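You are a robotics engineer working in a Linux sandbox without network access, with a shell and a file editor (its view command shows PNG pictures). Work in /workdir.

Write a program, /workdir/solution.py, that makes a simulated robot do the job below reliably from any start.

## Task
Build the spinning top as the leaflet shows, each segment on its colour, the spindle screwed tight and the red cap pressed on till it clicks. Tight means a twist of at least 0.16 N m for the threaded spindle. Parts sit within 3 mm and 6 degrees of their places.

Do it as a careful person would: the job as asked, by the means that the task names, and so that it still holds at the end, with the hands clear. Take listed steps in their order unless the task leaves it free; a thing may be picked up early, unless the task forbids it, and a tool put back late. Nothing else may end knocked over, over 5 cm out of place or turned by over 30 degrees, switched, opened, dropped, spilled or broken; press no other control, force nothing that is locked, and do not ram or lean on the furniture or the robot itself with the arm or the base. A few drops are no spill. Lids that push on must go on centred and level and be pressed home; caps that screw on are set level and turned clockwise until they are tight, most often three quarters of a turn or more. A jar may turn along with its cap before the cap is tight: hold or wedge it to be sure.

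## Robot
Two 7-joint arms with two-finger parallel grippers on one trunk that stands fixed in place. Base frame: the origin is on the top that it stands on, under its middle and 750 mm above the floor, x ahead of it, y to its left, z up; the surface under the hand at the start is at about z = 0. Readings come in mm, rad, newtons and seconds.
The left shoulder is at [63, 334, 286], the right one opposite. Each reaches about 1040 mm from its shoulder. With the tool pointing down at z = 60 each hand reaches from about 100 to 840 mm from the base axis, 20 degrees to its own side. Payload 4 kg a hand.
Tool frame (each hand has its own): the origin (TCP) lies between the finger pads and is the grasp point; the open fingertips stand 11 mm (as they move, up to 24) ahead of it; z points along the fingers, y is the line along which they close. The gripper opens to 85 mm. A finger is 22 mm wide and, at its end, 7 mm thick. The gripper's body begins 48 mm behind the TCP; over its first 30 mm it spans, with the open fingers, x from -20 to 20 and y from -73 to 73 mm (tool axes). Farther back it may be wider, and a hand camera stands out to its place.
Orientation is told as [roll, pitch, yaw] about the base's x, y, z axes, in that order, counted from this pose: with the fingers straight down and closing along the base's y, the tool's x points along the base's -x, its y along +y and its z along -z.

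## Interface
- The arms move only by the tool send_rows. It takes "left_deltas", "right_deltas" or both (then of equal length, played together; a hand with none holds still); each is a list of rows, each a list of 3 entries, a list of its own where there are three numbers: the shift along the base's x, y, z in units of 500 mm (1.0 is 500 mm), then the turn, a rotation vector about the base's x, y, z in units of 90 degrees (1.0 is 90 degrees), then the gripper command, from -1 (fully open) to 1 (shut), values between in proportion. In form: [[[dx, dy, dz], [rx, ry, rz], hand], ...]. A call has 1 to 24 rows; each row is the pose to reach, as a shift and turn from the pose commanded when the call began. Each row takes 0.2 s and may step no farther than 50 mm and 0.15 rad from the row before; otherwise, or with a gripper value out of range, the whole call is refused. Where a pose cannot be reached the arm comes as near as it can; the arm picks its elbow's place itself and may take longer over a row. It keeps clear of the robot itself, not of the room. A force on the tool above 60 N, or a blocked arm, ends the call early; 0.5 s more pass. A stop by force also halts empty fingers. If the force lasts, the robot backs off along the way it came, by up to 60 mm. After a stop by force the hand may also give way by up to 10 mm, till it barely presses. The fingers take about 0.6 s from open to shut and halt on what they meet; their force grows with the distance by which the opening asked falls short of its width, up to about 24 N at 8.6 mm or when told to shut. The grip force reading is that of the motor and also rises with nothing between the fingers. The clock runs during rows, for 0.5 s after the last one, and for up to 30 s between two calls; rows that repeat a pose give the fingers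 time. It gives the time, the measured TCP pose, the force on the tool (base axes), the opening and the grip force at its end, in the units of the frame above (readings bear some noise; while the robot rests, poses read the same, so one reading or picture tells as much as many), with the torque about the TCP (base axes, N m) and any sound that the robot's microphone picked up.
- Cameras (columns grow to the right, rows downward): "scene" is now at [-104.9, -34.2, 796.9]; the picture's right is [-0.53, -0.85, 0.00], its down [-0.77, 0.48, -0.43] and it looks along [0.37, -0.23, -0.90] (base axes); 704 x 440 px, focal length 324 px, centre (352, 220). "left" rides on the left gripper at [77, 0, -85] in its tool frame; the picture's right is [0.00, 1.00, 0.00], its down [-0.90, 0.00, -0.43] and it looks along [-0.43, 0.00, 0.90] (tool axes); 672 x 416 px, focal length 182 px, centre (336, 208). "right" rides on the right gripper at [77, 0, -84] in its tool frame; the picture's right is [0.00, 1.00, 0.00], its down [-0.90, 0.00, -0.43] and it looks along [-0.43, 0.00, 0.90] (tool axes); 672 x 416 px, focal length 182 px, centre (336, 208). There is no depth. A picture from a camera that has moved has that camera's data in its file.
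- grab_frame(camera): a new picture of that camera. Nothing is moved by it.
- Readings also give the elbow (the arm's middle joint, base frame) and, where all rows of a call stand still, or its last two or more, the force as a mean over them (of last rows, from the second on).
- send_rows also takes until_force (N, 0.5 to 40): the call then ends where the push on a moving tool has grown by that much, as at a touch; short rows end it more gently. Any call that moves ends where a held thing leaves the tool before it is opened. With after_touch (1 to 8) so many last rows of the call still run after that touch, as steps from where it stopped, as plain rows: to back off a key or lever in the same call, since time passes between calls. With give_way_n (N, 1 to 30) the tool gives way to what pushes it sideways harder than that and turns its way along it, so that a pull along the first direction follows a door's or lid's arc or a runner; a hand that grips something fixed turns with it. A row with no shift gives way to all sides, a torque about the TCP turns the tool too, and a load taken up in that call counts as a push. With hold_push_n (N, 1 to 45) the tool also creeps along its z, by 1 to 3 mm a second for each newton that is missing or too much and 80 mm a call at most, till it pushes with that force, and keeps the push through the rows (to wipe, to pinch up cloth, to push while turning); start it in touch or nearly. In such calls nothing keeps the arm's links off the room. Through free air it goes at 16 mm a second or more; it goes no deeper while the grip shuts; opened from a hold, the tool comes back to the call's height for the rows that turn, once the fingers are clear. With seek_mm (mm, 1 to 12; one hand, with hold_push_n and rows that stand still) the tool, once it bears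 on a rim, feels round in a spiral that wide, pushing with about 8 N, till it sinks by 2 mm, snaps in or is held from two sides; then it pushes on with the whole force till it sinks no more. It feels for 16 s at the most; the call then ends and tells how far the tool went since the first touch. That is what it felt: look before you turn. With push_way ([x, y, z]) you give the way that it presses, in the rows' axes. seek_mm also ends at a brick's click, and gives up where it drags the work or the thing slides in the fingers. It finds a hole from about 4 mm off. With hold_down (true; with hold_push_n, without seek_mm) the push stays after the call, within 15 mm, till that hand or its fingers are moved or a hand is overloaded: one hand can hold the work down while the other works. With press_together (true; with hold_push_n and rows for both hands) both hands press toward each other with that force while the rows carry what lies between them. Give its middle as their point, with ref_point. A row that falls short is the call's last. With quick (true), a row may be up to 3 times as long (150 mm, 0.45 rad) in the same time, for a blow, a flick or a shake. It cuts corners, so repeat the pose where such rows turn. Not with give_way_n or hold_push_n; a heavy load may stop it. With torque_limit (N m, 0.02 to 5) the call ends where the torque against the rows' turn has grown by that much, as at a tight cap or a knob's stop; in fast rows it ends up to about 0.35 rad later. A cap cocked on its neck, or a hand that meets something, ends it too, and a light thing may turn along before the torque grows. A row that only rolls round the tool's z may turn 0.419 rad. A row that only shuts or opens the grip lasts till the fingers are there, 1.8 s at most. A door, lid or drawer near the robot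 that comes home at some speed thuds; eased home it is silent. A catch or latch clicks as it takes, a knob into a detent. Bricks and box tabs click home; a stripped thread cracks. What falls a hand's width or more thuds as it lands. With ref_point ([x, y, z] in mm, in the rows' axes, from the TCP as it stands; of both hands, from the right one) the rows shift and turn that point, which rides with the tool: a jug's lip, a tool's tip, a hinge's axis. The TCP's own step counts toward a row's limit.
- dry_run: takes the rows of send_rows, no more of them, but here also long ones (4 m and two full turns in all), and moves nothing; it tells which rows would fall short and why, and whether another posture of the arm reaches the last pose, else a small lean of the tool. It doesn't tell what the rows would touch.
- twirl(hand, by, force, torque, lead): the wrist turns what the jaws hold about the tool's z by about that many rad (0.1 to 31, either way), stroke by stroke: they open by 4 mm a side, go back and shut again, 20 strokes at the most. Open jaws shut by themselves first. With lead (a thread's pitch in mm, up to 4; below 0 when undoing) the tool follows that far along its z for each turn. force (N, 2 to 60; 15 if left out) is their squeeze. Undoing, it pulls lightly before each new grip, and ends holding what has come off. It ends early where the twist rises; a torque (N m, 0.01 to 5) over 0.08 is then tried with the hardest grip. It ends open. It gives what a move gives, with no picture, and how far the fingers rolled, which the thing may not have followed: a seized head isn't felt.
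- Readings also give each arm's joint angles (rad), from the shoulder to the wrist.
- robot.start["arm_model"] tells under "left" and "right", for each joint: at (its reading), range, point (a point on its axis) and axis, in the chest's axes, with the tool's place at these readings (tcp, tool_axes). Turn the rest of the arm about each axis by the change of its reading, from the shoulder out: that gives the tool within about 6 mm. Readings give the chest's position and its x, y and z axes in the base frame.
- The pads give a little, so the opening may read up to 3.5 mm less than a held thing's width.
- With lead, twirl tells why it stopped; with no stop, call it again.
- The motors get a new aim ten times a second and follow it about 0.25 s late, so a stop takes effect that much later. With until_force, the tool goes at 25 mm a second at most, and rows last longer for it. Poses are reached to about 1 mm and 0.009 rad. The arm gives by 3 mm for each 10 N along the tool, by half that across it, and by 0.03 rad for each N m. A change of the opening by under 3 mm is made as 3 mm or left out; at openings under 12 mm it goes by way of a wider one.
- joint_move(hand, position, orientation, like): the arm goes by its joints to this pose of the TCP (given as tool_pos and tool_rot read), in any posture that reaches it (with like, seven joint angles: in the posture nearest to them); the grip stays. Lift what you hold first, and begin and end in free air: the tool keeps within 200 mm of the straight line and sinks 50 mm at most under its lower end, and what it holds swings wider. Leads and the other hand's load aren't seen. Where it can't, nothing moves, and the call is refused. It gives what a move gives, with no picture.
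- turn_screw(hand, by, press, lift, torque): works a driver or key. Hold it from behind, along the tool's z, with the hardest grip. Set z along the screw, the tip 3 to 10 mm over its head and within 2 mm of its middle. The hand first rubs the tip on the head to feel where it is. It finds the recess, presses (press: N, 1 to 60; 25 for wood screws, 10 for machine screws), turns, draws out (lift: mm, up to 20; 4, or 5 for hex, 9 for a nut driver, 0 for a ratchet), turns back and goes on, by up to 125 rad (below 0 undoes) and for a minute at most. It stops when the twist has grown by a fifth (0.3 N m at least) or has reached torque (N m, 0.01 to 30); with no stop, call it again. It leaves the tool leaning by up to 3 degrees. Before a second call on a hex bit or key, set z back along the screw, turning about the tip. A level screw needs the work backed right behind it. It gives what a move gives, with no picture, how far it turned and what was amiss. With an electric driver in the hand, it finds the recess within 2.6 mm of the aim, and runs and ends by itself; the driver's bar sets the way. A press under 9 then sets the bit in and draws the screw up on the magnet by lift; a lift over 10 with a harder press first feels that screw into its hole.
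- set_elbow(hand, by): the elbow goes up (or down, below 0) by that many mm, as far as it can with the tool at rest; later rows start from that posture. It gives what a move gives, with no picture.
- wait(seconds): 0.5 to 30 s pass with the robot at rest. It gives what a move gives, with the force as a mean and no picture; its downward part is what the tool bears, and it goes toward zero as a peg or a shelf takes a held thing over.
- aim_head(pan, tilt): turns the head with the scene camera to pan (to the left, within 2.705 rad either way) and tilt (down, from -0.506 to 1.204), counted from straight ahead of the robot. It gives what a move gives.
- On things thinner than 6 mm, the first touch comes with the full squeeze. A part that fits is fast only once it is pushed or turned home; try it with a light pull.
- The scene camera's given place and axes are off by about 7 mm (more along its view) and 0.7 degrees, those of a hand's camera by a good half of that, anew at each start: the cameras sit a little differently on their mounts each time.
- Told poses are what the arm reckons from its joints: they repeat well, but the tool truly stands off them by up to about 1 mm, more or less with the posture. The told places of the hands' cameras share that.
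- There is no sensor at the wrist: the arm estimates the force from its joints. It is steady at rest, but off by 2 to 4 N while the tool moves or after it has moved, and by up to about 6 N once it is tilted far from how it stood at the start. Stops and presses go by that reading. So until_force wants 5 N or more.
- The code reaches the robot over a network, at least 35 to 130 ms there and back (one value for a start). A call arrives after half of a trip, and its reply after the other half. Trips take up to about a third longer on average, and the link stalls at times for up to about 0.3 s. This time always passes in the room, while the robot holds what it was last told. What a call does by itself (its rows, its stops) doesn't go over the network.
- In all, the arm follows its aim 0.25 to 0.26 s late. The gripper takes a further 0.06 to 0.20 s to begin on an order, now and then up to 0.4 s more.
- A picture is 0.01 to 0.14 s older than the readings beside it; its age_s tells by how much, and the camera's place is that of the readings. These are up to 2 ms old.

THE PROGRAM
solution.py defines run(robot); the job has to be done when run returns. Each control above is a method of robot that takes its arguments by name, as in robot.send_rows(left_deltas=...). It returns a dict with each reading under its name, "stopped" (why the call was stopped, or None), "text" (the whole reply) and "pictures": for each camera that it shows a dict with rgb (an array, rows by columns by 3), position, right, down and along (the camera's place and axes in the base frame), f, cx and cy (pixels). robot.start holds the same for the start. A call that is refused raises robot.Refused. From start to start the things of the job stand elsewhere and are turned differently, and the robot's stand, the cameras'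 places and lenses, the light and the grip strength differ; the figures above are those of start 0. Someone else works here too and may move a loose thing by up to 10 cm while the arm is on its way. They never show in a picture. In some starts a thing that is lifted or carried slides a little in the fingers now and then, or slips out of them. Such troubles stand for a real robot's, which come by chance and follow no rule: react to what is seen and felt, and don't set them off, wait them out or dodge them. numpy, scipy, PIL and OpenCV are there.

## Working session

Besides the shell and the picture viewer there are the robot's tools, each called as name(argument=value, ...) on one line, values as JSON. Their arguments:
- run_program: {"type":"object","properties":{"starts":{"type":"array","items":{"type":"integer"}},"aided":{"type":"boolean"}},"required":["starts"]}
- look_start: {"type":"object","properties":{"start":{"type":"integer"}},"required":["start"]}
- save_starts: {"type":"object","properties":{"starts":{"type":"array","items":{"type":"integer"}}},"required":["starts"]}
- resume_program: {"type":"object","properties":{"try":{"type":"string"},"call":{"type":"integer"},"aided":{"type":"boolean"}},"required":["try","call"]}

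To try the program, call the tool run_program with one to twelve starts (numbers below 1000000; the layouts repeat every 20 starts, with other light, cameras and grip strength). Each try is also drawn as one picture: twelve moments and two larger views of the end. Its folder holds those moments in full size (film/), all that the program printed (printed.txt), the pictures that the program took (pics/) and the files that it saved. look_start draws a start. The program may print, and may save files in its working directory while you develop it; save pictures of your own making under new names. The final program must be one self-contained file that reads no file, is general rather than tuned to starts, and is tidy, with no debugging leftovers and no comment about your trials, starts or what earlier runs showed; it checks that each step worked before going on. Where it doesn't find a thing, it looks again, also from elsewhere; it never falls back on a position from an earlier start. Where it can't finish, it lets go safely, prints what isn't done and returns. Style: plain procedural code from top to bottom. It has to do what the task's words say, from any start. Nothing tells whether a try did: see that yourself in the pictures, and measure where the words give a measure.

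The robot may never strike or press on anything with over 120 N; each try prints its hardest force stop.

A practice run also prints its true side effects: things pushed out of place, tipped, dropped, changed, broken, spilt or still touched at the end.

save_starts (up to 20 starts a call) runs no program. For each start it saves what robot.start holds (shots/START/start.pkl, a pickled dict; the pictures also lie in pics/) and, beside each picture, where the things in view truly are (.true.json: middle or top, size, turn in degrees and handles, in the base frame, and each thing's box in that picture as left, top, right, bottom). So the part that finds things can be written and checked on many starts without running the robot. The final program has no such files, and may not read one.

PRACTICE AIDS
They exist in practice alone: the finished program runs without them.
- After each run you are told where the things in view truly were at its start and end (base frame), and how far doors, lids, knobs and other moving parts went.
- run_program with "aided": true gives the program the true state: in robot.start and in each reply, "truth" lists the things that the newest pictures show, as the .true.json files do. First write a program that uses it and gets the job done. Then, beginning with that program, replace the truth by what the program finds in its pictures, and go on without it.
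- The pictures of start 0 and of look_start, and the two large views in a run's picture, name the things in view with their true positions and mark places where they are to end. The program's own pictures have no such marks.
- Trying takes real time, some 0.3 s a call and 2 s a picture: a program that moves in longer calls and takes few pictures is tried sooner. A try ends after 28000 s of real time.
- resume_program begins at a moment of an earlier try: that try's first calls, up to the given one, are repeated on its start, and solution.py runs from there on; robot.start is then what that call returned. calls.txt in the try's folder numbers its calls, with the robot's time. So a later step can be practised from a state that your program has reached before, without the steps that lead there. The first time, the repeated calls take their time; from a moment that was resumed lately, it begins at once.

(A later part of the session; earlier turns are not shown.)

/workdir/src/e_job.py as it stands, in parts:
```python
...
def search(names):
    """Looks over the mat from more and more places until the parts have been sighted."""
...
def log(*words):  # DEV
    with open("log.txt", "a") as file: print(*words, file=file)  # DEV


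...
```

```bash
cd /workdir; cat src/b_vision.py
```

```text
# ---------------------------------------------------------------- pictures

# Hue ranges in the plane of log(R/G), log(B/G), with the mat's colour at the origin.
HUES = {"red": (-11, 22), "orange": (-48, -11), "yellow": (-95, -48), "green": (-155, -110), "blue": (85, 150)}
# Weights of R, G and B under which a thing is brighter than what lies round it.
CONTRAST = {"red": (0.3, -1, 0), "orange": (0.3, 0, -1), "yellow": (0.6, 0, -0.75), "blue": (-1, 0, 0.3),
            "green": (-0.7, 0.4, -0.7), "grey": (0.8, -1.6, 1.0), "white": (0.5, -0.8, 0.3)}


def told_frame(picture):
    return frame(picture["position"], np.stack([picture[k] for k in ("right", "down", "along")], 1))


def view_of(picture, camera):
    """A picture with its camera's frame and the robot's pose at that moment."""
    told = told_frame(picture)
    view = {"rgb": picture["rgb"].astype(np.float32), "told": told, "f": picture["f"], "camera": camera,
            "centre": np.array([picture["cx"], picture["cy"]]) - 0.5,
            "arms": [c for hand in HANDS if hand != camera for c in arm_capsules(hand)], "fingers": []}
    if camera in HANDS:
        view["tool"] = told @ job["tool in camera"][camera]
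        view["arms"] += arm_capsules(camera)[:2]
        half = job["reading"][camera + "_grip_width"] / 2
        tip = fingertip(2 * half)
        for s in (-1, 1):
            pad = box((-11, 11), (s * half, s * (half + 8)), (tip - 38, tip))
            link = box((-14, 14), (s * (half + 4), s * (half + 24)), (tip - 60, tip - 36))
            root = box((-20, 20), (s * 8, s * 73), (-78, -70))
            view["fingers"] += [pad, np.vstack([link, box((-8, 8), (s * (half + 10),), (tip - 12,))]),
                                np.vstack([link, root])]
        view["fingers"] = [apply(view["tool"], p) for p in view["fingers"] + [lathe((38, -48), (38, -78))]]
    return mounted(view, job["mount"][camera])


def mounted(view, mount):
    """The view with its camera's mounting error put right."""
    return dict(view, eye=view["told"] @ frame(mount[:3], turn_by(mount[3:6])))


def project(view, points):
    local = (np.asarray(points, float) - view["eye"][:3, 3]) @ view["eye"][:3, :3]
    return view["centre"] + view["f"] * local[..., :2] / np.maximum(local[..., 2:], 5.0)


def on_plane(view, pixels, z):
    """Where the pixels' rays meet the level plane at z; far away for rays that do not."""
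    flat = (np.asarray(pixels, float) - view["centre"]) / view["f"]
    rays = np.concatenate([flat, np.ones_like(flat[..., :1])], -1) @ view["eye"][:3, :3].T
    eye = view["eye"][:3, 3]
    return eye + rays * (z - eye[2]) / np.minimum(rays[..., 2:], -1e-3)


def sample(image, pixels, blend=cv2.INTER_LINEAR):
    pixels = pixels.astype(np.float32)
    return cv2.remap(image, pixels[..., 0], pixels[..., 1], blend, borderMode=cv2.BORDER_CONSTANT)


def paint(view, pieces, size=None, corner=(0, 0)):
    """A mask of convex pieces, of the whole picture or of a window."""
    mask = np.zeros(size or view["rgb"].shape[:2], np.uint8)
    for piece in pieces:
        pixels = np.clip(project(view, piece) - corner, -20000, 20000)
        cv2.fillConvexPoly(mask, cv2.convexHull(np.round(pixels * 8).astype(np.int32)), 1, shift=3)
    return mask


def capsule_points(view, capsule):
    """Points on the part of a capsule that lies before the camera."""
    a, b, radius = capsule
    eye = view["eye"]
    ball = np.vstack([ring(radius, 0, 12), ring(radius, 0, 12)[:, ::-1], ring(radius, 0, 12)[:, (0, 2, 1)]])
    points = (np.linspace(a, b, 8)[:, None] + ball).reshape(-1, 3)
    return points[(points - eye[:3, 3]) @ eye[:3, 2] > 20]


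def colours(view):
    """Masks of the colours in a view, all judged against the mat's own colour."""
    if "colours" in view:
        return view["colours"]
    logs = np.log(cv2.GaussianBlur(view["rgb"], (0, 0), 0.8) + 6)
    rows, columns = np.mgrid[:logs.shape[0]:4, :logs.shape[1]:4]
    spots, some = on_plane(view, np.stack([columns, rows], -1), 0.0), logs[::4, ::4]
    some = some[(np.hypot(spots[..., 0] - 250, spots[..., 1]) < 750) & (some[..., 1] > np.log(45))]
    tint = some[:, (0, 2)] - some[:, 1:2]
    greenness = -tint.sum(1)
    centre = np.median(tint[abs(greenness - np.percentile(greenness, 85)) < 0.03], axis=0)
    for _ in range(3):
        mat = np.linalg.norm(tint - centre, axis=1) < 0.06
        centre = np.median(tint[mat], axis=0)
    light = logs.mean(-1) - np.median(some[mat].mean(1))
    a, b = logs[..., 0] - logs[..., 1] - centre[0], logs[..., 2] - logs[..., 1] - centre[1]
    hue, strength = np.degrees(np.arctan2(b, a)), np.hypot(a, b)
    masks = {name: (hue > low) & (hue <= high) & (light > -1.7) & (strength > (0.22 if name == "green" else 0.36))
             for name, (low, high) in HUES.items()}
    a, b = cv2.GaussianBlur(a, (0, 0), 0.8), cv2.GaussianBlur(b, (0, 0), 0.8)
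    plain = (a > -0.03) & (b > 0) & (a + b > 0.125) & (np.hypot(a, b) < 0.36)
    masks["strength"] = strength
    coloured = cv2.dilate(np.uint8(np.any([masks[name] for name in HUES], axis=0)), np.ones((9, 9), np.uint8))
    masks["grey"] = plain & (light > -1.2) & (coloured == 0)
    masks["mat"] = (np.hypot(a, b) < 0.085) & (light > -0.9)
    weight = cv2.GaussianBlur(masks["mat"].astype(np.float32), (0, 0), 20) + 1e-3
    masks["light"] = light - cv2.GaussianBlur(light * masks["mat"], (0, 0), 20) / weight
    view["colours"] = masks
    return masks


def blobs(mask, least=6):
    """The pixels (column, row) of each patch of a mask."""
    mask = cv2.morphologyEx(mask.astype(np.uint8), cv2.MORPH_CLOSE, np.ones((3, 3), np.uint8))
    count, labels, stats, _ = cv2.connectedComponentsWithStats(mask)
    found = []
    for label in range(1, count):
        left, top, width, height, area = stats[label]
        if area >= least:
            found.append(np.argwhere(labels[top:top + height, left:left + width] == label)[:, ::-1] + (left, top))
    return found


def hidden(view, with_body=True):
    """A mask of what the robot, the leaflet and the stand cover."""
    pieces = [capsule_points(view, capsule) for capsule in view["arms"] + MAST]
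    pieces = [piece for piece in pieces if len(piece) > 2] + view["fingers"]
    if "leaflet" in job:
        pieces.append(leaflet_corners(job["leaflet"]))
    if with_body and view["camera"] in job["body"]:
        stand = [box((-58, 58), (-58, 58), (0, 8)), lathe((55, 8), (58, 90), corners=6), lathe((14, 90), (14, job["top"]))]
        pieces += [apply(job["body"][view["camera"]], piece) for piece in stand]
    return paint(view, pieces) > 0


# ---------------------------------------------------------------- finding things

def find_mat(view):
    """The mat's extent: least x, greatest x, least y, greatest y."""
    xs, ys = np.arange(-400.0, 1000, 10), np.arange(-1100.0, 1100, 10)
    grid = np.stack(np.meshgrid(xs, ys, [0.0], indexing="ij"), -1)[:, :, 0]
    mat = sample(colours(view)["mat"].astype(np.uint8), project(view, grid), cv2.INTER_NEAREST)
    cells = max(blobs(cv2.morphologyEx(mat, cv2.MORPH_OPEN, np.ones((3, 3), np.uint8))), key=len)
    return np.r_[np.percentile(xs[cells[:, 1]], (0.3, 99.7)), np.percentile(ys[cells[:, 0]], (0.3, 99.7))]


def find_leaflet(view):
    """x, y and yaw of the leaflet: its face is bright and plain within its outline."""
    masks = colours(view)
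    seen = ~paint(view, [p for p in (capsule_points(view, c) for c in view["arms"]) if len(p) > 2]).astype(bool)
    paper = np.clip(masks["light"], -0.3, 0.4) + 0.4 * masks["grey"] - 0.2 * masks["mat"]
    layers = np.dstack([paper * seen, seen]).astype(np.float32)
    corners = leaflet_corners((0, 0, 0))
    inside, outside = [], []
    for i, count in enumerate((16, 12, 8, 12)):
        a, b = corners[i], corners[(i + 1) % 4]
        inward = corners[(i + 2) % 4] - b
        inward /= np.linalg.norm(inward)
        edge = a + np.linspace(0.04, 0.96, count)[:, None] * (b - a)
        inside.append(edge + 5 * inward)
        outside.append(edge - 7 * inward)
    rims = np.vstack(inside + outside)
    best = np.array([520.0, 0.0, 0.0])
    for spans, steps in (((260, 480, 0.6), (8, 12, 0.05)), ((10, 14, 0.06), (2, 2, 0.01))):
        xs, ys, yaws = [c + np.arange(-s, s + d / 2, d) for c, s, d in zip(best, spans, steps)]
        shifts = np.stack(np.meshgrid(xs, ys, [0.0]), -1).reshape(-1, 3)
        top = -np.inf
        for yaw in yaws:
            values = sample(layers, project(view, shifts[:, None] + rims @ turn_z(yaw).T))
            within, without = np.split(values, 2, axis=1)
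            score = ((within[..., 0] - without[..., 0]) * within[..., 1] * without[..., 1]).mean(1)
            if score.max() > top:
                top, best = score.max(), np.r_[shifts[score.argmax(), :2], yaw]
    return best if top > 0.15 else None


def find_body(view):
    """The body's frame from its three colour patches; its x points to the red one."""
    free = ~hidden(view, with_body=False)
    spots = [[on_plane(view, blob.mean(0), FLOOR_Z) for blob in blobs(colours(view)[colour] & free)]
             for colour in SEGMENTS]
    best, least = None, 9.0
    for trio in ((r, y, b) for r in spots[0] for y in spots[1] if np.linalg.norm(r - y) < 80 for b in spots[2]):
        centre = np.mean(trio, axis=0)
        spokes = np.array([turn_z(-i * 2 * PI / 3) @ (spot - centre) for i, spot in enumerate(trio)])
        yaw = bearing(spokes.mean(0))
        misfit = np.linalg.norm(spokes - turn_z(yaw) @ (33.0, 0, 0), axis=1).max()
        if misfit < least:
            best, least = frame(centre * (1, 1, 0), turn_z(yaw)), misfit
    return best


def searchable(view, spots, near, within):
    """Whether spots lie on the mat, close enough to the camera, and near a given point."""
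    low_x, high_x, low_y, high_y = job["mat"]
    x, y, eye = spots[..., 0], spots[..., 1], view["eye"][:3, 3]
    reach = np.inf if view["camera"] == "scene" or near is not None else min(1.6 * eye[2], 480.0)
    good = (low_x < x) & (x < high_x) & (low_y < y) & (y < high_y) & (np.hypot(x - eye[0], y - eye[1]) < reach)
    local = (spots - np.r_[job["leaflet"][:2], 0]) @ turn_z(job["leaflet"][2])
    good &= (local[..., 0] < 5 - LEAFLET_DEPTH / 2) | (abs(local[..., 1]) > LEAFLET_WIDTH / 2 + 10)
    return good if near is None else good & (np.hypot(x - near[0], y - near[1]) < within)


def find_lid(view, near, within):
    """Where the clear lid may stand, told by its boss: a pale ring round a dark hole."""
    limits = job["mat"] if near is None else np.repeat(near[:2], 2) + np.array([-1, 1, -1, 1]) * (within + 30)
    grid = np.stack(np.meshgrid(np.arange(*limits[:2], 1.5), np.arange(*limits[2:], 1.5), [36.0]), -1)[:, :, 0]
    pixels, light = project(view, grid), np.clip(colours(view)["light"], -1, 0.6)
    free = (sample(np.uint8(~view["hidden"]), pixels, cv2.INTER_NEAREST) > 0) & searchable(view, grid, near, within)
    plan = sample(light, pixels)
    x, y = np.meshgrid(np.arange(-16, 17) * 1.5, np.arange(-16, 17) * 1.5)

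    def sectors(inner, outer, count):
        band = (np.hypot(x, y) >= inner) & (np.hypot(x, y) <= outer)
        kernels = [np.float32(band & (np.floor(np.arctan2(y, x) / (2 * PI) % 1 * count) == k)) for k in range(count)]
        return np.sort([cv2.filter2D(plan, -1, kernel / kernel.sum()) for kernel in kernels], axis=0)

    boss = sectors(7, 11, 6)[:3].mean(0)
    shade = 0.0 if near is None else 0.3
    score = np.minimum(boss - sectors(0, 3, 1)[0], boss - sectors(17, 22, 6)[2] + shade) * free
    found = []
    for i, j in np.argwhere((score > 0.11) & (score == cv2.dilate(score, np.ones((15, 15), np.uint8)))):
        shades = sample(light, project(view, grid[i, j] + ring(13.3, 0, 72))[None])[0]
        yaw = np.angle(shades @ np.exp(6j * np.arange(72) * 2 * PI / 72)) / 6
        found.append((min(0.3 + 1.3 * score[i, j], 0.95), frame(grid[i, j] * (1, 1, 0), turn_z(yaw))))
    return sorted(found, key=lambda f: -f[0])


def match_blob(view, name, blob, covered):
    """For each way to rest, the frame in which a part covers a blob best, as (share of overlap, frame)."""
    pieces, centre = SHAPE[name], blob.mean(0)
    spot = on_plane(view, centre, np.vstack(pieces)[:, 2].mean())
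    reach = int(np.abs(project(view, spot + box((-50, 50), (-50, 50), (-20, 50))) - centre).max().clip(0, 200)) + 4
    corner, size = np.round(centre).astype(int) - reach, (2 * reach, 2 * reach)
    window = cv2.warpAffine(np.uint8(~covered), np.float32([[1, 0, -corner[0]], [0, 1, -corner[1]]]), size)
    shown = np.zeros(size, np.uint8)
    if name in ("ballast", "sleeve", "cap"):
        cv2.fillConvexPoly(shown, cv2.convexHull((blob - corner).astype(np.int32)), 1)
    else:
        within = blob[(np.abs(blob - corner - reach + 0.5) < reach).all(1)] - corner
        shown[within[:, 1], within[:, 0]] = 1
    shown &= window
    if not shown.any():
        return []
    centre = np.argwhere(shown).mean(0)[::-1] + corner

    def overlap(yaw, lean):
        place = resting(name, 0, 0, yaw, lean)
        height = apply(place, np.vstack(pieces)).mean(0)
        place[:2, 3] = (on_plane(view, centre, height[2]) - height)[:2]
        for _ in range(3):
            drawn = paint(view, [apply(place, piece) for piece in pieces], size, corner)
            moments = cv2.moments(drawn & window, True)
            if not moments["m00"]:
                return 0.0, place
            at = np.array([moments["m10"], moments["m01"]]) / moments["m00"] + corner
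            place[:2, 3] += (on_plane(view, centre, height[2]) - on_plane(view, at, height[2]))[:2]
        share = (drawn & shown).sum() / ((drawn & window) | shown).sum() - 0.06 * (lean != RESTS[name][0])
        return share * min(1.0, 0.4 + 0.8 * moments["m00"] / drawn.sum()), place

    matches = []
    for lean in RESTS[name][:1 if name == "cap" and len(blob) < 300 else 2]:
        yaws = np.arange(0, 2 * PI, 0.2) if lean or name in SEGMENTS else [0.0]
        yaw = max(yaws, key=lambda y: overlap(y, lean)[0])
        matches.append(max((overlap(yaw + d, lean) for d in (0, -0.05, 0.05, -0.1, 0.1)), key=lambda m: m[0]))
    return matches


def find_part(view, name, near=None, within=150.0):
    """Where a loose part may rest on the mat, as (share of overlap, frame), the best first."""
    if "hidden" not in view:
        view["hidden"] = hidden(view)
    if name == "lid":
        return find_lid(view, near, within)
    masks, covered = colours(view), view["hidden"]
    mask = masks[COLOUR[name]]
    if name in ("sleeve", "cap"):
        mask = masks["red"] | masks["orange"]
    pieces, found = SHAPE[name], []
    for blob in blobs(mask & ~covered):
        if COLOUR[name] in HUES:
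            strength = masks["strength"][blob[:, 1], blob[:, 0]]
            blob = blob[strength > 0.45 * np.percentile(strength, 80)]
        spot = on_plane(view, blob.mean(0), np.vstack(pieces)[:, 2].mean())
        if not searchable(view, spot, near, within):
            continue
        area = paint(view, [apply(resting(name, spot[0], spot[1], 0, RESTS[name][0]), p) for p in pieces]).sum()
        if area < 20 or not 0.25 < len(blob) / area < 2.2 or masks[COLOUR[name]][blob[:, 1], blob[:, 0]].mean() < 0.4:
            continue
        trust = 1 - 0.5 * (name == "ballast") * (masks["light"][blob[:, 1], blob[:, 0]] > 0.3).mean()
        found += [(trust * share, place) for share, place in match_blob(view, name, blob, covered) if trust * share > 0.35]
    return sorted(found, key=lambda f: -f[0])


# ---------------------------------------------------------------- fitting outlines

def edge_samples(view, features):
    """Points along the visible outlines of features, each (points, colour weights, kind).

    A "solid" hides the outlines of the other solids and is brighter than its ground, a "face" is
    brighter than its ground, a "patch" too but need not be convex, a "brink" may also be a step in
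    shade either way, and a "line" is a thin bright one.
    """
    pixels = [project(view, points).astype(np.float32) for points, _, _ in features]
    loops = [np.arange(len(p)) if f[2] == "patch" else cv2.convexHull(p, returnPoints=False)[:, 0]
             for p, f in zip(pixels, features)]
    if "screen" not in view:
        view["screen"] = cv2.dilate(paint(view, view["fingers"]), np.ones((5, 5), np.uint8))
    samples, first = [], np.cumsum([0] + [len(p) for p in pixels])
    for k, (loop, (_, weights, kind)) in enumerate(zip(loops, features)):
        corners = pixels[k][loop]
        sides = np.roll(corners, -1, 0) - corners
        lengths = np.linalg.norm(sides, axis=1) + 1e-9
        ends = np.r_[0, np.cumsum(lengths)]
        run = np.arange(0, min(ends[-1], 2000), 1.5)
        i = np.searchsorted(ends, run, side="right") - 1
        share = (run - ends[i]) / lengths[i]
        spots = corners[i] + share[:, None] * sides[i]
        normals = sides[i, ::-1] * (1, -1) / lengths[i, None] * np.sign(cv2.contourArea(corners, True))
        keep = (lengths[i] < 8) | (np.minimum(share, 1 - share) * lengths[i] > 2)
        keep &= sample(1 - view["screen"], spots[None], cv2.INTER_NEAREST)[0] > 0
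        for j, other in enumerate(features):
            if j != k and kind == other[2] == "solid":
                keep &= np.array([cv2.pointPolygonTest(pixels[j][loops[j]], (float(u), float(v)), True) < -1.5
                                  for u, v in spots])
        if keep.any():
            samples.append((first[k] + loop[i][keep], first[k] + np.roll(loop, -1)[i][keep], share[keep],
                            spots[keep], normals[keep], weights, kind))
    return samples


def seek_edges(view, spots, normals, weights, kind, reach):
    """The nearest strong edge across each spot: how far off it is, and whether there is one."""
    steps = np.arange(-reach - 1.5, reach + 1.51, 0.25)
    across = spots[:, None] + steps[:, None] * normals[:, None]
    tangent = (normals[:, ::-1] * (1, -1))[:, None]
    profile = sum(sample(view["rgb"], across + k * tangent, cv2.INTER_CUBIC) for k in (-0.8, 0, 0.8)) / 3
    if kind == "line":
        response = (profile[:, 6:-6] - (profile[:, :-12] + profile[:, 12:]) / 2) @ weights
    else:
        step = profile[:, 3:-9] - profile[:, 9:-3]
        response = step @ weights
        if kind == "brink":
            response = np.hypot(step @ np.float32((0.3, 0.59, 0.11)), np.maximum(response, 0))
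    peak, rows = response.argmax(1), np.arange(len(spots))
    inner = np.clip(peak, 1, response.shape[1] - 2)
    before, top, after = (response[rows, inner + d] for d in (-1, 0, 1))
    offset = steps[6 + inner] + 0.125 * np.clip((before - after) / np.minimum(before - 2 * top + after, -1e-6), -2, 2)
    return offset, (peak == inner) & (top > max(3.5, 0.25 * np.percentile(top, 75)))


def fit(model, spread, reaches=(5, 3, 2, 1.5, 1.5)):
    """Finds the change of a model's numbers that lays its outlines on the edges in its views.

    model(change) gives a list of (view, features); spread is how far each number is thought to be
    off, 0 holding it. Each outline may also swell or shrink a little, as blur makes it.
    Returns the change and the share of the outlines that lies on an edge.
    """
    spread = np.asarray(spread, float)
    free, change = np.flatnonzero(spread), np.zeros(len(spread))

    def pixels(numbers):
        return np.vstack([project(view, points) for view, features in model(numbers) for points, _, _ in features])

    for reach in reaches:
        parts, start, total = [], 0, 0
        for view, features in model(change):
            for a, b, share, spots, normals, weights, kind in edge_samples(view, features):
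                offset, good = seek_edges(view, spots, normals, np.array(weights, np.float32), kind, reach)
                edges, outline = spots + offset[:, None] * normals, np.full(len(good), len(parts))
                parts.append([v[good] for v in (start + a, start + b, share, edges, normals, outline)])
                total += len(good)
            start += sum(len(points) for points, _, _ in features)
        if sum(len(part[0]) for part in parts) < 12:
            return change, 0.0
        a, b, share, edges, normals, outline = (np.concatenate(v) for v in zip(*parts))

        def misses(numbers):
            at = pixels(numbers)
            return ((at[a] + share[:, None] * (at[b] - at[a]) - edges) * normals).sum(1)

        miss = misses(change)
        slopes = [(misses(change + np.eye(len(spread))[k] * spread * 0.01) - miss) / 0.01 for k in free]
        slopes = np.stack(slopes + [0.25 * (outline == k) for k in range(len(parts))], 1)
        step, so_far = np.zeros(slopes.shape[1]), np.r_[change[free] / spread[free], np.zeros(len(parts))]
        for scale in (reach, reach / 2, reach / 3, reach / 4, reach / 4):
            weight = 1 / (1 + ((miss + slopes @ step) / scale) ** 2) ** 2
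            step = -np.linalg.solve((slopes.T * weight) @ slopes + np.eye(len(step)), (slopes.T * weight) @ miss + so_far)
        change[free] += step[:len(free)] * spread[free]
    return change, (np.abs(miss + slopes @ step) < 0.7).sum() / total


def part_features(name, place):
    """The outlines that show where a part is."""
    weights = CONTRAST[COLOUR[name]]
    if name == "lid":
        features = [(ring(14.2, 36, 6), weights, "brink"), (ring(5.3, 36), (-0.4, -0.3, -0.3), "face")]
    elif name == "yellow":
        features = [(SHAPE[name][0][5:], weights, "brink")]
    elif name == "ballast":
        features = [(ring(21.7, 5.8), weights, "solid"), (SHAPE[name][1], weights, "solid"),
                    (ring(4.9, 25.7), (-0.4, -0.3, -0.3), "face")]
    else:
        features = [(piece, weights, "solid") for piece in SHAPE[name]]
    return [(apply(place, points), weights, kind) for points, weights, kind in features]


def fit_part(views, name, place, spread, reaches=(5, 3, 2, 1.5, 1.5)):
    """Refines a part's frame; spread is for its shift and turn along the base's axes."""
    change, quality = fit(lambda c: [(view, part_features(name, nudge(place, c))) for view in views], spread, reaches)
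    return nudge(place, change), quality


def body_features(body, bare=SEGMENTS):
    """The body's rim and those of its patches that are still bare."""
    features = [(apply(body, ring(RIM_RADIUS, RIM_Z, 6)), (0.5, 0, 0.5), "line")]
    weights = {"red": (1, -1, 0), "yellow": (0.5, 0.5, -1), "blue": (-1, 0, 1)}
    return features + [(apply(body, patch_points(i)), weights[colour], "patch")
                       for i, colour in enumerate(SEGMENTS) if colour in bare]


def fit_mount(views, body):
    """A hand camera's mounting error and the body's frame, from views of the body from several sides."""
    def model(change):
        features = body_features(nudge(body, change[6:]))
        return [(mounted(view, change[:6]), features) for view in views]

    change, quality = fit(model, (4, 4, 4, 0.01, 0.01, 0.01, 10, 10, 0.4, 0, 0, 0.1), (8, 5, 3, 2, 1.5, 1.5))
    return change[:6], nudge(body, change[6:]), quality
```

```bash
cd /workdir; for s in 0 1 2 3 4 5 6 7; do echo == $s; grep -E "twirl|SETBACK|after" runs/016_start$s/log.txt | grep -v "^    >" | cut -c1-230 | sed -e 's/np.float64//g' | tail -12 | head -9; done
```

```text
== 0
  after [-0.11 -0.33  0.  ] 0.88 ('TRUE', [293.0, -190.0, 86.0], -90.0, 0)
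  twirl None 16.2 [ 292.6  -189.6   135.2    -1.31   -0.01] [0.721, 0.948, -0.925, 1.281, 0.757, 1.257, 2.8] [(96.0, 141.0), (-90.0, 62.0)]
  twirl None 32.5 [ 293.2  -188.7   132.8    -1.32    0.01] [0.742, 0.944, -0.878, 1.258, 0.712, 1.262, 2.841] [(94.0, 139.0), (-90.0, 62.0)]
  twirl the twist at the wrist rose to the torque asked for 45.0 [ 292.5  -190.2   132.5    -0.42   -0.01] [0.862, 0.843, -0.585, 1.283, 0.485, 1.147, 2.079] [(-79.0, 138.0), (-94.0, 63.0)]
  twirl the twist at the wrist rose to the torque asked for 47.7 [ 292.6  -190.3   132.8     0.37    0.01] [0.915, 0.817, -0.449, 1.279, 0.351, 1.121, 1.381] [(-78.0, 138.0), (-94.0, 63.0)]
  after [0.45 0.83 0.  ] 0.13 ('TRUE', [293.0, -190.0, 174.0], -78.0, 0)
  after [ 0.48 -0.73  0.  ] 0.0 ('TRUE', [204.0, -5.0, 11.0], -102.0, 90)
SETBACK the cap is not where it was seen 675.2
SETBACK the cap is not where it was seen 698.4
== 1
  after [0.28 0.11 0.  ] 0.79 ('TRUE', [293.0, -40.0, 86.0], 90.0, 0)
  twirl None 16.9 [293.2  -40.1  136.3    0.08  -0.  ] [1.758, 0.726, 1.356, 2.042, -0.833, 1.087, -3.06] [(-167.0, 142.0), (-94.0, 63.0)]
  twirl None 33.9 [292.5 -39.2 134.8   0.1   0. ] [1.763, 0.747, 1.358, 2.026, -0.824, 1.103, -3.061] [(-162.0, 139.0), (-91.0, 62.0)]
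  twirl the twist at the wrist rose to the torque asked for 47.1 [293.1  -38.9  135.5    1.51   0.03] [1.51, 0.503, 0.852, 1.998, -0.471, 0.883, -2.032] [(55.0, 138.0), (-94.0, 63.0)]
  twirl the twist at the wrist rose to the torque asked for 49.8 [293.1  -39.3  135.6   -3.91   0.02] [1.297, 0.433, 0.524, 1.988, -0.258, 0.822, -1.403] [(61.0, 137.0), (-92.0, 63.0)]
  after [ 0.3  -0.26  0.  ] 0.26 ('TRUE', [293.0, -39.0, 165.0], 61.0, 2)
  after [ 1.05 -0.24  0.  ] 0.0 ('TRUE', [329.0, 130.0, 11.0], 19.0, 90)
SETBACK the cap does not click 821.8
SETBACK the cap is not where it was seen 844.3
== 2
  after [-0.71  0.5   0.  ] 0.89 ('TRUE', [293.0, 10.0, 86.0], 90.0, 0)
  twirl None 16.8 [292.9    9.3  138.4    0.26  -0.  ] [1.747, 0.735, 1.239, 1.909, -0.791, 1.1, -3.065] [(-177.0, 141.0), (-90.0, 62.0)]
  twirl None 33.5 [293.6    9.3  134.7    0.27   0.  ] [1.719, 0.717, 1.197, 1.915, -0.785, 1.073, -3.058] [(-176.0, 139.0), (-90.0, 62.0)]
  twirl the twist at the wrist rose to the torque asked for 46.0 [293.5    8.7  137.2   -4.3   -0.02] [1.398, 0.485, 0.616, 1.923, -0.391, 0.827, -1.73] [(41.0, 137.0), (-90.0, 62.0)]
  twirl the twist at the wrist rose to the torque asked for 48.2 [292.9    9.7  137.1   -3.2   -0.01] [1.145, 0.463, 0.253, 1.876, -0.161, 0.833, -0.86] [(40.0, 137.0), (-90.0, 62.0)]
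  after [-0.08  0.22  0.  ] 0.13 ('TRUE', [293.0, 10.0, 162.0], 40.0, 0)
  after [-0.55  0.1   0.  ] 0.0 ('TRUE', [418.0, -63.0, 11.0], 96.0, 90)
SETBACK the cap does not click 876.2
SETBACK the cap is not where it was seen 888.1
== 3
  after [0.05 0.57 0.  ] 0.89 ('TRUE', [293.0, 110.0, 86.0], -150.0, 0)
  twirl None 16.4 [293.8  110.   137.2    0.61  -0.  ] [1.627, 0.764, 0.937, 1.602, -0.667, 1.124, -3.051] [(-154.0, 141.0), (-90.0, 62.0)]
  twirl None 32.8 [293.7  109.9  135.1    0.61   0.02] [1.593, 0.763, 0.902, 1.587, -0.654, 1.134, -3.06] [(-153.0, 139.0), (-90.0, 62.0)]
  twirl the twist at the wrist rose to the torque asked for 45.5 [293.2  110.8  135.9   -4.64   0.02] [1.443, 0.675, 0.583, 1.573, -0.396, 1.033, -2.25] [(39.0, 138.0), (-93.0, 63.0)]
  twirl the twist at the wrist rose to the torque asked for 48.2 [293.2  109.8  135.8   -3.85   0.01] [1.283, 0.628, 0.318, 1.581, -0.216, 0.974, -1.611] [(40.0, 138.0), (-93.0, 63.0)]
  after [-0.22 -0.47  0.  ] 0.24 ('TRUE', [292.0, 111.0, 164.0], 40.0, 0)
  after [0.17 0.32 0.  ] 0.0 ('TRUE', [264.0, 9.0, 11.0], 6.0, 90)
SETBACK the cap does not click 789.5
SETBACK the cap is not where it was seen 810.9
== 4
  after [-0.5   0.18  0.  ] 0.77 ('TRUE', [243.0, 110.0, 86.0], 30.0, 0)
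  twirl None 16.4 [243.2  110.   137.6    0.88   0.  ] [1.564, 0.623, 0.621, 1.677, -0.438, 0.979, -3.051] [(162.0, 141.0), (-90.0, 62.0)]
  twirl None 32.8 [243.1  109.4  134.5    0.87  -0.01] [1.555, 0.621, 0.602, 1.688, -0.428, 0.96, -3.065] [(158.0, 139.0), (-91.0, 62.0)]
  twirl the twist at the wrist rose to the torque asked for 45.3 [243.4 110.3 134.7  -4.3  -0. ] [1.365, 0.592, 0.307, 1.658, -0.227, 0.937, -2.124] [(-7.0, 138.0), (-94.0, 63.0)]
  twirl the twist at the wrist rose to the torque asked for 48.0 [242.7  110.5  135.3   -3.47  -0.01] [1.218, 0.586, 0.08, 1.641, -0.07, 0.937, -1.436] [(-1.0, 137.0), (-90.0, 62.0)]
  after [-0.32 -0.15  0.  ] 0.2 ('TRUE', [243.0, 109.0, 162.0], -1.0, 1)
  after [0.1 0.3 0. ] 0.22 ('TRUE', [238.0, 118.0, 45.0], 136.0, 49)
SETBACK the cap does not click 818.9
SETBACK the cap does not click 912.1
== 5
  after [0.4  0.13 0.  ] 0.85 ('TRUE', [293.0, 110.0, 86.0], -90.0, 0)
  twirl None 16.4 [293.4  110.2  137.3    0.61  -0.  ] [1.614, 0.754, 0.915, 1.606, -0.653, 1.11, -3.061] [(-176.0, 141.0), (-91.0, 62.0)]
  twirl None 32.8 [292.5  110.1  133.6    0.61   0.01] [1.611, 0.766, 0.913, 1.595, -0.654, 1.124, -3.063] [(-178.0, 139.0), (-91.0, 62.0)]
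  twirl the twist at the wrist rose to the torque asked for 45.5 [293.2  110.   134.1   -4.64  -0.02] [1.442, 0.648, 0.569, 1.627, -0.403, 0.962, -2.234] [(20.0, 138.0), (-94.0, 63.0)]
  twirl the twist at the wrist rose to the torque asked for 48.1 [293.   110.3  134.    -3.86   0.  ] [1.283, 0.62, 0.314, 1.606, -0.22, 0.939, -1.613] [(20.0, 138.0), (-94.0, 63.0)]
  after [0.19 0.6  0.  ] 0.28 ('TRUE', [293.0, 110.0, 164.0], 20.0, 1)
  after [-0.05  0.04  0.  ] 0.07 ('TRUE', [204.0, 114.0, 19.0], 75.0, 180)
SETBACK the cap does not click 907.6
SETBACK the cap does not click 970.2
== 6
  twirl None 16.6 [292.    60.   134.6    0.43   0.01] [1.695, 0.757, 1.096, 1.759, -0.749, 1.119, -3.058] [(-162.0, 141.0), (-90.0, 62.0)]
  twirl None 33.2 [291.8   60.   132.4    0.43  -0.  ] [1.696, 0.749, 1.084, 1.772, -0.742, 1.089, -3.065] [(-162.0, 139.0), (-91.0, 62.0)]
  twirl the twist at the wrist rose to the torque asked for 46.0 [292.   59.8 131.3  -4.6  -0. ] [1.464, 0.597, 0.656, 1.768, -0.447, 0.925, -2.077] [(41.0, 138.0), (-93.0, 63.0)]
  twirl the twist at the wrist rose to the torque asked for 48.7 [292.    60.   130.8   -3.83  -0.  ] [1.297, 0.553, 0.393, 1.763, -0.269, 0.873, -1.47] [(40.0, 138.0), (-94.0, 63.0)]
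  after [ 0.12 -0.09  0.  ] 0.15 ('TRUE', [292.0, 60.0, 160.0], 40.0, 0)
SETBACK the left arm was stopped: stopped in row 10 (left hand): the held thing left the tool; the commanded pose is now the measured one 802.5
  after [-0.03  0.1   0.  ] 0.17 ('TRUE', [189.0, 3.0, 11.0], 109.0, 90)
SETBACK the cap does not click 953.0
SETBACK the cap does not click 1014.8
== 7
  after [-0.08 -0.12  0.  ] 0.84 ('TRUE', [269.0, 75.0, 74.0], 30.0, 0)
  after [ 0.91 -0.77  0.  ] 0.73 ('TRUE', [216.0, 75.0, 74.0], 150.0, 0)
  after [-0.04 -0.63  0.  ] 0.79 ('TRUE', [243.0, 60.0, 86.0], -90.0, 0)
  twirl None 16.4 [243.    60.2  137.7    0.87  -0.02] [1.583, 0.534, 0.639, 1.847, -0.387, 0.876, -3.03] [(-118.0, 142.0), (-93.0, 63.0)]
  twirl None 32.8 [243.6   59.7  134.6    0.85   0.  ] [1.529, 0.534, 0.592, 1.84, -0.393, 0.881, -3.037] [(-119.0, 139.0), (-90.0, 62.0)]
  twirl the twist at the wrist rose to the torque asked for 45.7 [243.1   59.6  135.    -4.36  -0.02] [1.335, 0.492, 0.302, 1.841, -0.208, 0.827, -2.14] [(80.0, 137.0), (-92.0, 63.0)]
  twirl the twist at the wrist rose to the torque asked for 48.3 [243.5   59.8  135.    -3.57  -0.01] [1.185, 0.494, 0.087, 1.817, -0.063, 0.838, -1.496] [(80.0, 137.0), (-92.0, 63.0)]
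  after [-0.14 -0.21  0.  ] 0.19 ('TRUE', [243.0, 60.0, 164.0], 81.0, 0)
  after [ 0.06 -0.01  0.  ] 0.0 ('TRUE', [49.0, 91.0, 11.0], -84.0, 90)
```

```bash
cd /workdir; for s in 2; do echo == $s; grep -v "^    >" runs/016_start$s/log.txt | sed -e 's/np.float64//g' | cut -c1-210 | head -75; done
```

```text
== 2
calibrated left [ 0.92 -2.58  1.32] [0.   0.09 0.01] [293.52   9.69   0.02] -89.84 0.97 54.7
calibrated right [-1.6   0.37 -0.42] [-0.33 -0.14 -0.03] [292.17  10.98  -0.  ] -90.12 0.95 88.2
search ('ballast', 'red', 'yellow', 'blue', 'lid', 'spindle', 'sleeve', 'cap') {'lid': [340.0, -146.0], 'blue': [67.0, 120.0], 'sleeve': [284.0, 112.0], 'yellow': [185.0, 346.0], 'red': [417.0, 283.0], 'ballast
plan ballast left 15 0 fit [387.04, 185.1, 34.4, 0.31, 0.0]
  measure ballast [([386.89, 184.69, 0.0], 0, 0, 0.84), ([386.84, 184.71, 0.0], 3, 0, 0.82)] 103.3 ('TRUE', [387.0, 185.0, 13.0], -157.0, 0)
  closer [ 0.27 -0.02] 0.81 ('TRUE', [387.0, 185.0, 13.0], -157.0, 0)
  gripped 19.3 41.3 [1.3 0.4 0.6]
  held [ 0.09 -0.16 34.23] [-180.    -0.2 -164.9] 0.73 [ 0.12  0.63 34.23] ('TRUE', [0.3, 0.2, -0.0], 0, -159.9)
SETBACK the ballast slipped out 115.1
  lost [319.9  134.7  163.9    1.31  -0.  ] ('TRUE', [387.0, 186.0, 13.0], -146.0, 0)
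plan ballast right 0 0 fit [386.38, 184.81, 34.4, 0.1, 0.0]
  measure ballast [([385.27, 186.8, 0.0], 6, 0, 0.8), ([385.37, 186.72, 0.0], 3, 0, 0.73)] 138.8 ('TRUE', [387.0, 186.0, 13.0], -146.0, 0)
  closer [0.1  0.12] 0.88 ('TRUE', [387.0, 186.0, 13.0], -146.0, 0)
  gripped 19.3 40.5 [ 0.4 -0.1  0.4]
  held [-0.38  1.04 33.98] [ 179.9    0.1 -179.9] 0.62 [-0.24  0.04 33.98] ('TRUE', [-1.5, -1.1, -0.0], 0, -151.7)
  hold 18.7 [ 0.   -0.04 -1.09] [ 0.  0. -0.] 0.15 154.4 ('TRUE', [-0.6, 1.5, 11.6], 0, -148.7)
  hold 18.7 [-0.46 -0.04 -0.47] [0.  2.2 0. ] 0.09 154.4 ('TRUE', [-0.6, 1.5, 11.6], 0, -148.7)
  over [ 0.47  0.5  63.62] 157.0
  down [293.05  10.68  66.62] [ 1.6 -1.   3.1] True 18.7 161.6
  hold 18.7 [ 0.   -0.08  3.66] [0. 0. 0.] 0.19 161.6 ('TRUE', [-1.1, 1.7, 11.6], 0, -148.8)
  hold 18.7 [ 1.75 -0.15  1.06] [ 0.  -1.9  0.4] 0.25 161.6 ('TRUE', [-1.1, 1.7, 11.6], 0, -148.8)
  down [293.05  10.48  66.52] [ 1.4 -1.2  3.2] True 18.7 162.9
  hold 18.7 [ 0.   -0.08  3.86] [0. 0. 0.] 0.22 162.9 ('TRUE', [-1.0, 1.6, 11.6], 0, -148.7)
  hold 18.7 [ 1.58 -0.14  1.26] [ 0.  -2.1  0.3] 0.24 162.9 ('TRUE', [-1.0, 1.6, 11.6], 0, -148.7)
  seek stopped in row 2 (right hand): it sank and bears again, or is held from two sides; the commanded pose is now the measured one
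  down [294.1    9.53  66.91] [ 1.3 -0.3  1.3] True 18.7 168.7
  hold 18.7 [ 0.   -0.07  5.88] [ 0.  0. -0.] 0.21 168.7 ('TRUE', [-1.1, 1.7, 11.8], 1, -149.2)
  hold 18.7 [ 1.12 -0.04  2.94] [ 0.  -6.9 -0.4] 0.49 168.7 ('TRUE', [-1.1, 1.7, 11.8], 1, -149.2)
  down [294.46   9.69  66.41] [ 1.4 -0.7  1.9] True 18.7 170.1
  hold 18.7 [ 0.   -0.    4.56] [ 0.  0. -0.] 0.19 170.1 ('TRUE', [-1.4, 1.6, 11.4], 0, -149.2)
  hold 18.7 [ 1.42 -0.11  2.26] [ 0.  -5.   0.2] 0.38 170.1 ('TRUE', [-1.4, 1.6, 11.4], 0, -149.2)
SETBACK the ballast does not go down into its seat 170.1
  aside [188.95 175.21  34.4    4.45   0.02]
  hold 18.7 [ 0.   -0.04  1.81] [ 0.  0. -0.] 0.13 177.5 ('TRUE', [-1.4, 1.0, 10.7], 1, -149.6)
  hold 18.7 [1.51 0.04 0.3 ] [ 0.   0.5 -0. ] 0.14 177.5 ('TRUE', [-1.4, 1.0, 10.7], 1, -149.6)
  down [-0.15  0.19 10.7 ] [ 0.8 -0.4  0. ] True
plan ballast right 120 0 fit [189.0, 171.26, 34.4, 2.09, 0.0]
  measure ballast [([188.06, 175.32, 0.0], 0, 0, 0.95), ([188.06, 175.35, 0.0], -6, 0, 0.94)] 208.4 ('TRUE', [189.0, 175.0, 13.0], 105.0, 0)
  closer [-0.02  0.14] 0.87 ('TRUE', [189.0, 175.0, 13.0], 105.0, 0)
  gripped 18.7 40.4 [ 0.6 -0.9  1.3]
  held [ 2.26  1.28 35.01] [179.8  -0.  -59.9] 0.89 [ 2.26  1.64 35.01] ('TRUE', [0.8, -0.2, -0.0], 0, 106.0)
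  hold 18.7 [ 0.    0.08 -0.42] [0. 0. 0.] 0.56 221.7 ('TRUE', [-0.9, 1.7, -0.5], 0, 105.3)
  hold 18.7 [-1.22 -0.14  1.37] [0.  0.6 0.5] 0.51 221.7 ('TRUE', [-0.9, 1.7, -0.5], 0, 105.3)
  over [-0.17 -0.25 67.88] 224.4
  down [292.    10.73 115.88] [ 0.  -1.2  2.5] True 18.7 225.9
  hold 18.7 [ 0.    0.09 -0.66] [0. 0. 0.] 0.62 225.9 ('TRUE', [-0.7, 0.7, -0.3], 0, 105.3)
  hold 18.7 [ 0.41  0.03 -0.05] [0.  1.7 0.2] 0.49 225.9 ('TRUE', [-0.7, 0.7, -0.3], 0, 105.3)
  down [292.1   10.83 115.88] [ 0.5 -0.9  2.3] True 18.7 227.3
  hold 18.7 [ 0.    0.13 -0.31] [0. 0. 0.] 0.57 227.3 ('TRUE', [-0.9, 0.6, -0.3], 0, 105.3)
  hold 18.7 [0.24 0.13 0.04] [0.  1.4 0.1] 0.58 227.3 ('TRUE', [-0.9, 0.6, -0.3], 0, 105.3)
  seek stopped in row 2 (right hand): it sank and bears again, or is held from two sides; the commanded pose is now the measured one
  down [294.04   9.89  55.09] [-0.7 -0.3  0.5] True 18.7 234.8
  after [-0.47 -0.3   0.  ] 0.91 ('TRUE', [292.0, 10.0, 68.0], -135.0, 0)
plan red left 180 0 fit [417.32, 282.14, 34.0, 4.04, 0.0]
  measure red [([419.83, 281.79, 0.0], 49, 0, 1.0), ([419.83, 281.79, 0.0], 49, 0, 1.0)] 249.6 ('TRUE', [422.0, 286.0, 10.0], 49.0, 0)
  closer [-0.3  -0.16] 0.84 ('TRUE', [422.0, 286.0, 10.0], 49.0, 0)
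  gripped 12.1 40.8 [0.2 0.9 0.7]
  held [-1.44 -0.1  33.84] [179.9   0.1   0.1] 0.72 [-1.15 -0.71 33.84] ('TRUE', [0.3, -0.3, 0.5], 0, 0.1)
  hold 12.1 [ 0.   -0.02  0.08] [0.  0.  0.2] 0.77 263.9 ('TRUE', [0.5, -0.2, -0.1], 0, -0.2)
  hold 12.1 [-0.23 -0.03  0.44] [0.  0.2 0.2] 0.78 263.9 ('TRUE', [0.5, -0.2, -0.1], 0, -0.2)
  over [-0.3   0.45 19.74] 266.4
  down [293.25 -14.59  63.57] [-0.2  3.   4. ] False 12.1 268.6
  after [-0.28  1.25  0.  ] 0.81 ('TRUE', [293.0, -20.0, 74.0], -90.0, 0)
plan yellow right -17 0 fit [184.58, 346.46, 34.0, -2.58, 0.0]
  measure yellow [([187.94, 350.69, 0.0], -138, 0, 1.0), ([187.94, 350.68, 0.0], -138, 0, 1.0)] 293.0 ('TRUE', [185.0, 346.0, 10.0], -138.0, 0)
  closer [ 0.08 -0.22] 0.93 ('TRUE', [185.0, 346.0, 10.0], -138.0, 0)
  gripped 12.1 40.9 [0.4 0.1 0.6]
  held [ 0.39  0.91 34.55] [179.8  -0.1 162.5] 0.77 [ 0.86  3.1  34.55] ('TRUE', [1.1, 1.9, 0.5], 0, -0.4)
  no travel right [187.8  351.1   64.7   -2.71  -0.  ] [315.1   22.88 164.54   0.22  -0.  ] [18.46 15.34]
SETBACK no way to the top was found for the yellow 302.5
  aside [259.16 279.49  33.73   4.97  -0.  ]
  hold 12.1 [ 0.   -0.04  5.9 ] [ 0.   0.  -0.1] 0.71 309.1 ('TRUE', [-1.4, 0.5, 0.5], 1, -0.7)
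  hold 12.1 [ 2.63  0.47 -1.77] [ 0. -5.  1.] 0.97 309.1 ('TRUE', [-1.4, 0.5, 0.5], 1, -0.7)
  down [0.44 0.81 0.87] [ 0.6 -1.   2. ] True
plan yellow right 180 0 fit [257.8, 278.63, 34.0, 2.26, 0.0]
```

```bash
cd /workdir; python3 - <<'E'
import re,glob
for f in sorted(glob.glob('runs/01[0-6]_start*/log.txt')):
    name=None; last=None
    for l in open(f):
        l=l.replace('np.float64','')
        if l.startswith('plan'): name=l.split()[1:6]
        m=re.search(r"'TRUE', \[([^\]]*)\], (-?\d+), (-?[\d.]+)\)",l)
        if l.startswith('  held') and m: last=None; h0=m.groups()
        if l.startswith('  hold') and m:
            v=[float(x) for x in m.group(1).split(',')]
            if max(map(abs,v))>2.6 and last is None:
                print(f[5:16],name,h0,'->',m.groups(), l.split()[1]); last=1
        if l.startswith('SETBACK') and 'cap' not in l: print(f[5:16],'   ',l.strip()[:120])
E
```

```text
016_start0/ ['red', 'right', '90', '-10', 'move'] ('3.2, -1.0, -0.1', '1', '0.7') -> ('4.0, -1.2, -0.1', '1', '0.1') 11.9
016_start0/ ['cap', 'left', '345', '0', 'fit'] ('5.0, 0.5, -0.6', '179', '0.0') -> ('5.6, -0.4, -0.3', '179', '0.1') 25.7
016_start1/     SETBACK the left arm was stopped: stopped in row 10 (left hand): the force on the tool passed its limit at 76 N (the rea
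016_start1/     SETBACK the left arm was stopped: stopped in row 10 (left hand): the force on the tool passed its limit at 71 N (the rea
016_start1/     SETBACK the left arm was stopped: stopped in row 10 (left hand): the force on the tool passed its limit at 76 N (the rea
016_start2/     SETBACK the ballast slipped out 115.1
016_start2/ ['ballast', 'right', '0', '0', 'fit'] ('-1.5, -1.1, -0.0', '0', '-151.7') -> ('-0.6, 1.5, 11.6', '0', '-148.7') 18.7
016_start2/     SETBACK the ballast does not go down into its seat 170.1
016_start2/     SETBACK no way to the top was found for the yellow 302.5
016_start2/     SETBACK the left arm was stopped: stopped in row 10 (left hand): the force on the tool passed its limit at 71 N (the rea
016_start2/     SETBACK the left arm was stopped: stopped in row 10 (left hand): the force on the tool passed its limit at 79 N (the rea
016_start2/     SETBACK the left arm was stopped: stopped in row 10 (left hand): the force on the tool passed its limit at 68 N (the rea
016_start4/ ['cap', 'right', '0', '0', 'fit'] ('2.6, 1.3, -1.6', '146', '81.9') -> ('1.5, 3.1, -2.1', '146', '81.3') 26.6
016_start4/ ['cap', 'left', '90', '-10', 'move'] ('6.3, -0.1, -1.7', '180', '-169.1') -> ('5.8, -0.8, -1.1', '179', '-168.7') 25.2
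016_start4/ ['cap', 'left', '15', '0', 'fit'] ('4.9, 0.4, -0.6', '180', '-169.3') -> ('4.7, 1.0, -0.6', '180', '-168.8') 25.6
016_start5/     SETBACK the left arm was stopped: stopped in row 4 (left hand): the held thing left the tool; the commanded pose is now 
016_start5/     SETBACK the blue does not go down into its seat 317.3
016_start6/ ['spindle', 'right', '0', '0', 'fit'] ('1.6, -0.6, -0.0', '0', '169.3') -> ('1.7, 0.4, 3.6', '0', '168.2') 26.4
016_start6/     SETBACK the spindle does not go down into its seat 453.1
016_start6/     SETBACK the left arm was stopped: stopped in row 10 (left hand): the held thing left the tool; the commanded pose is now
016_start7/ ['cap', 'left', '195', '-20', 'move'] ('3.6, 0.3, -2.0', '0', '69.0') -> ('3.2, 0.4, -1.2', '1', '68.9') 25.5
016_start7/     SETBACK the right arm fell short 1014.9
```

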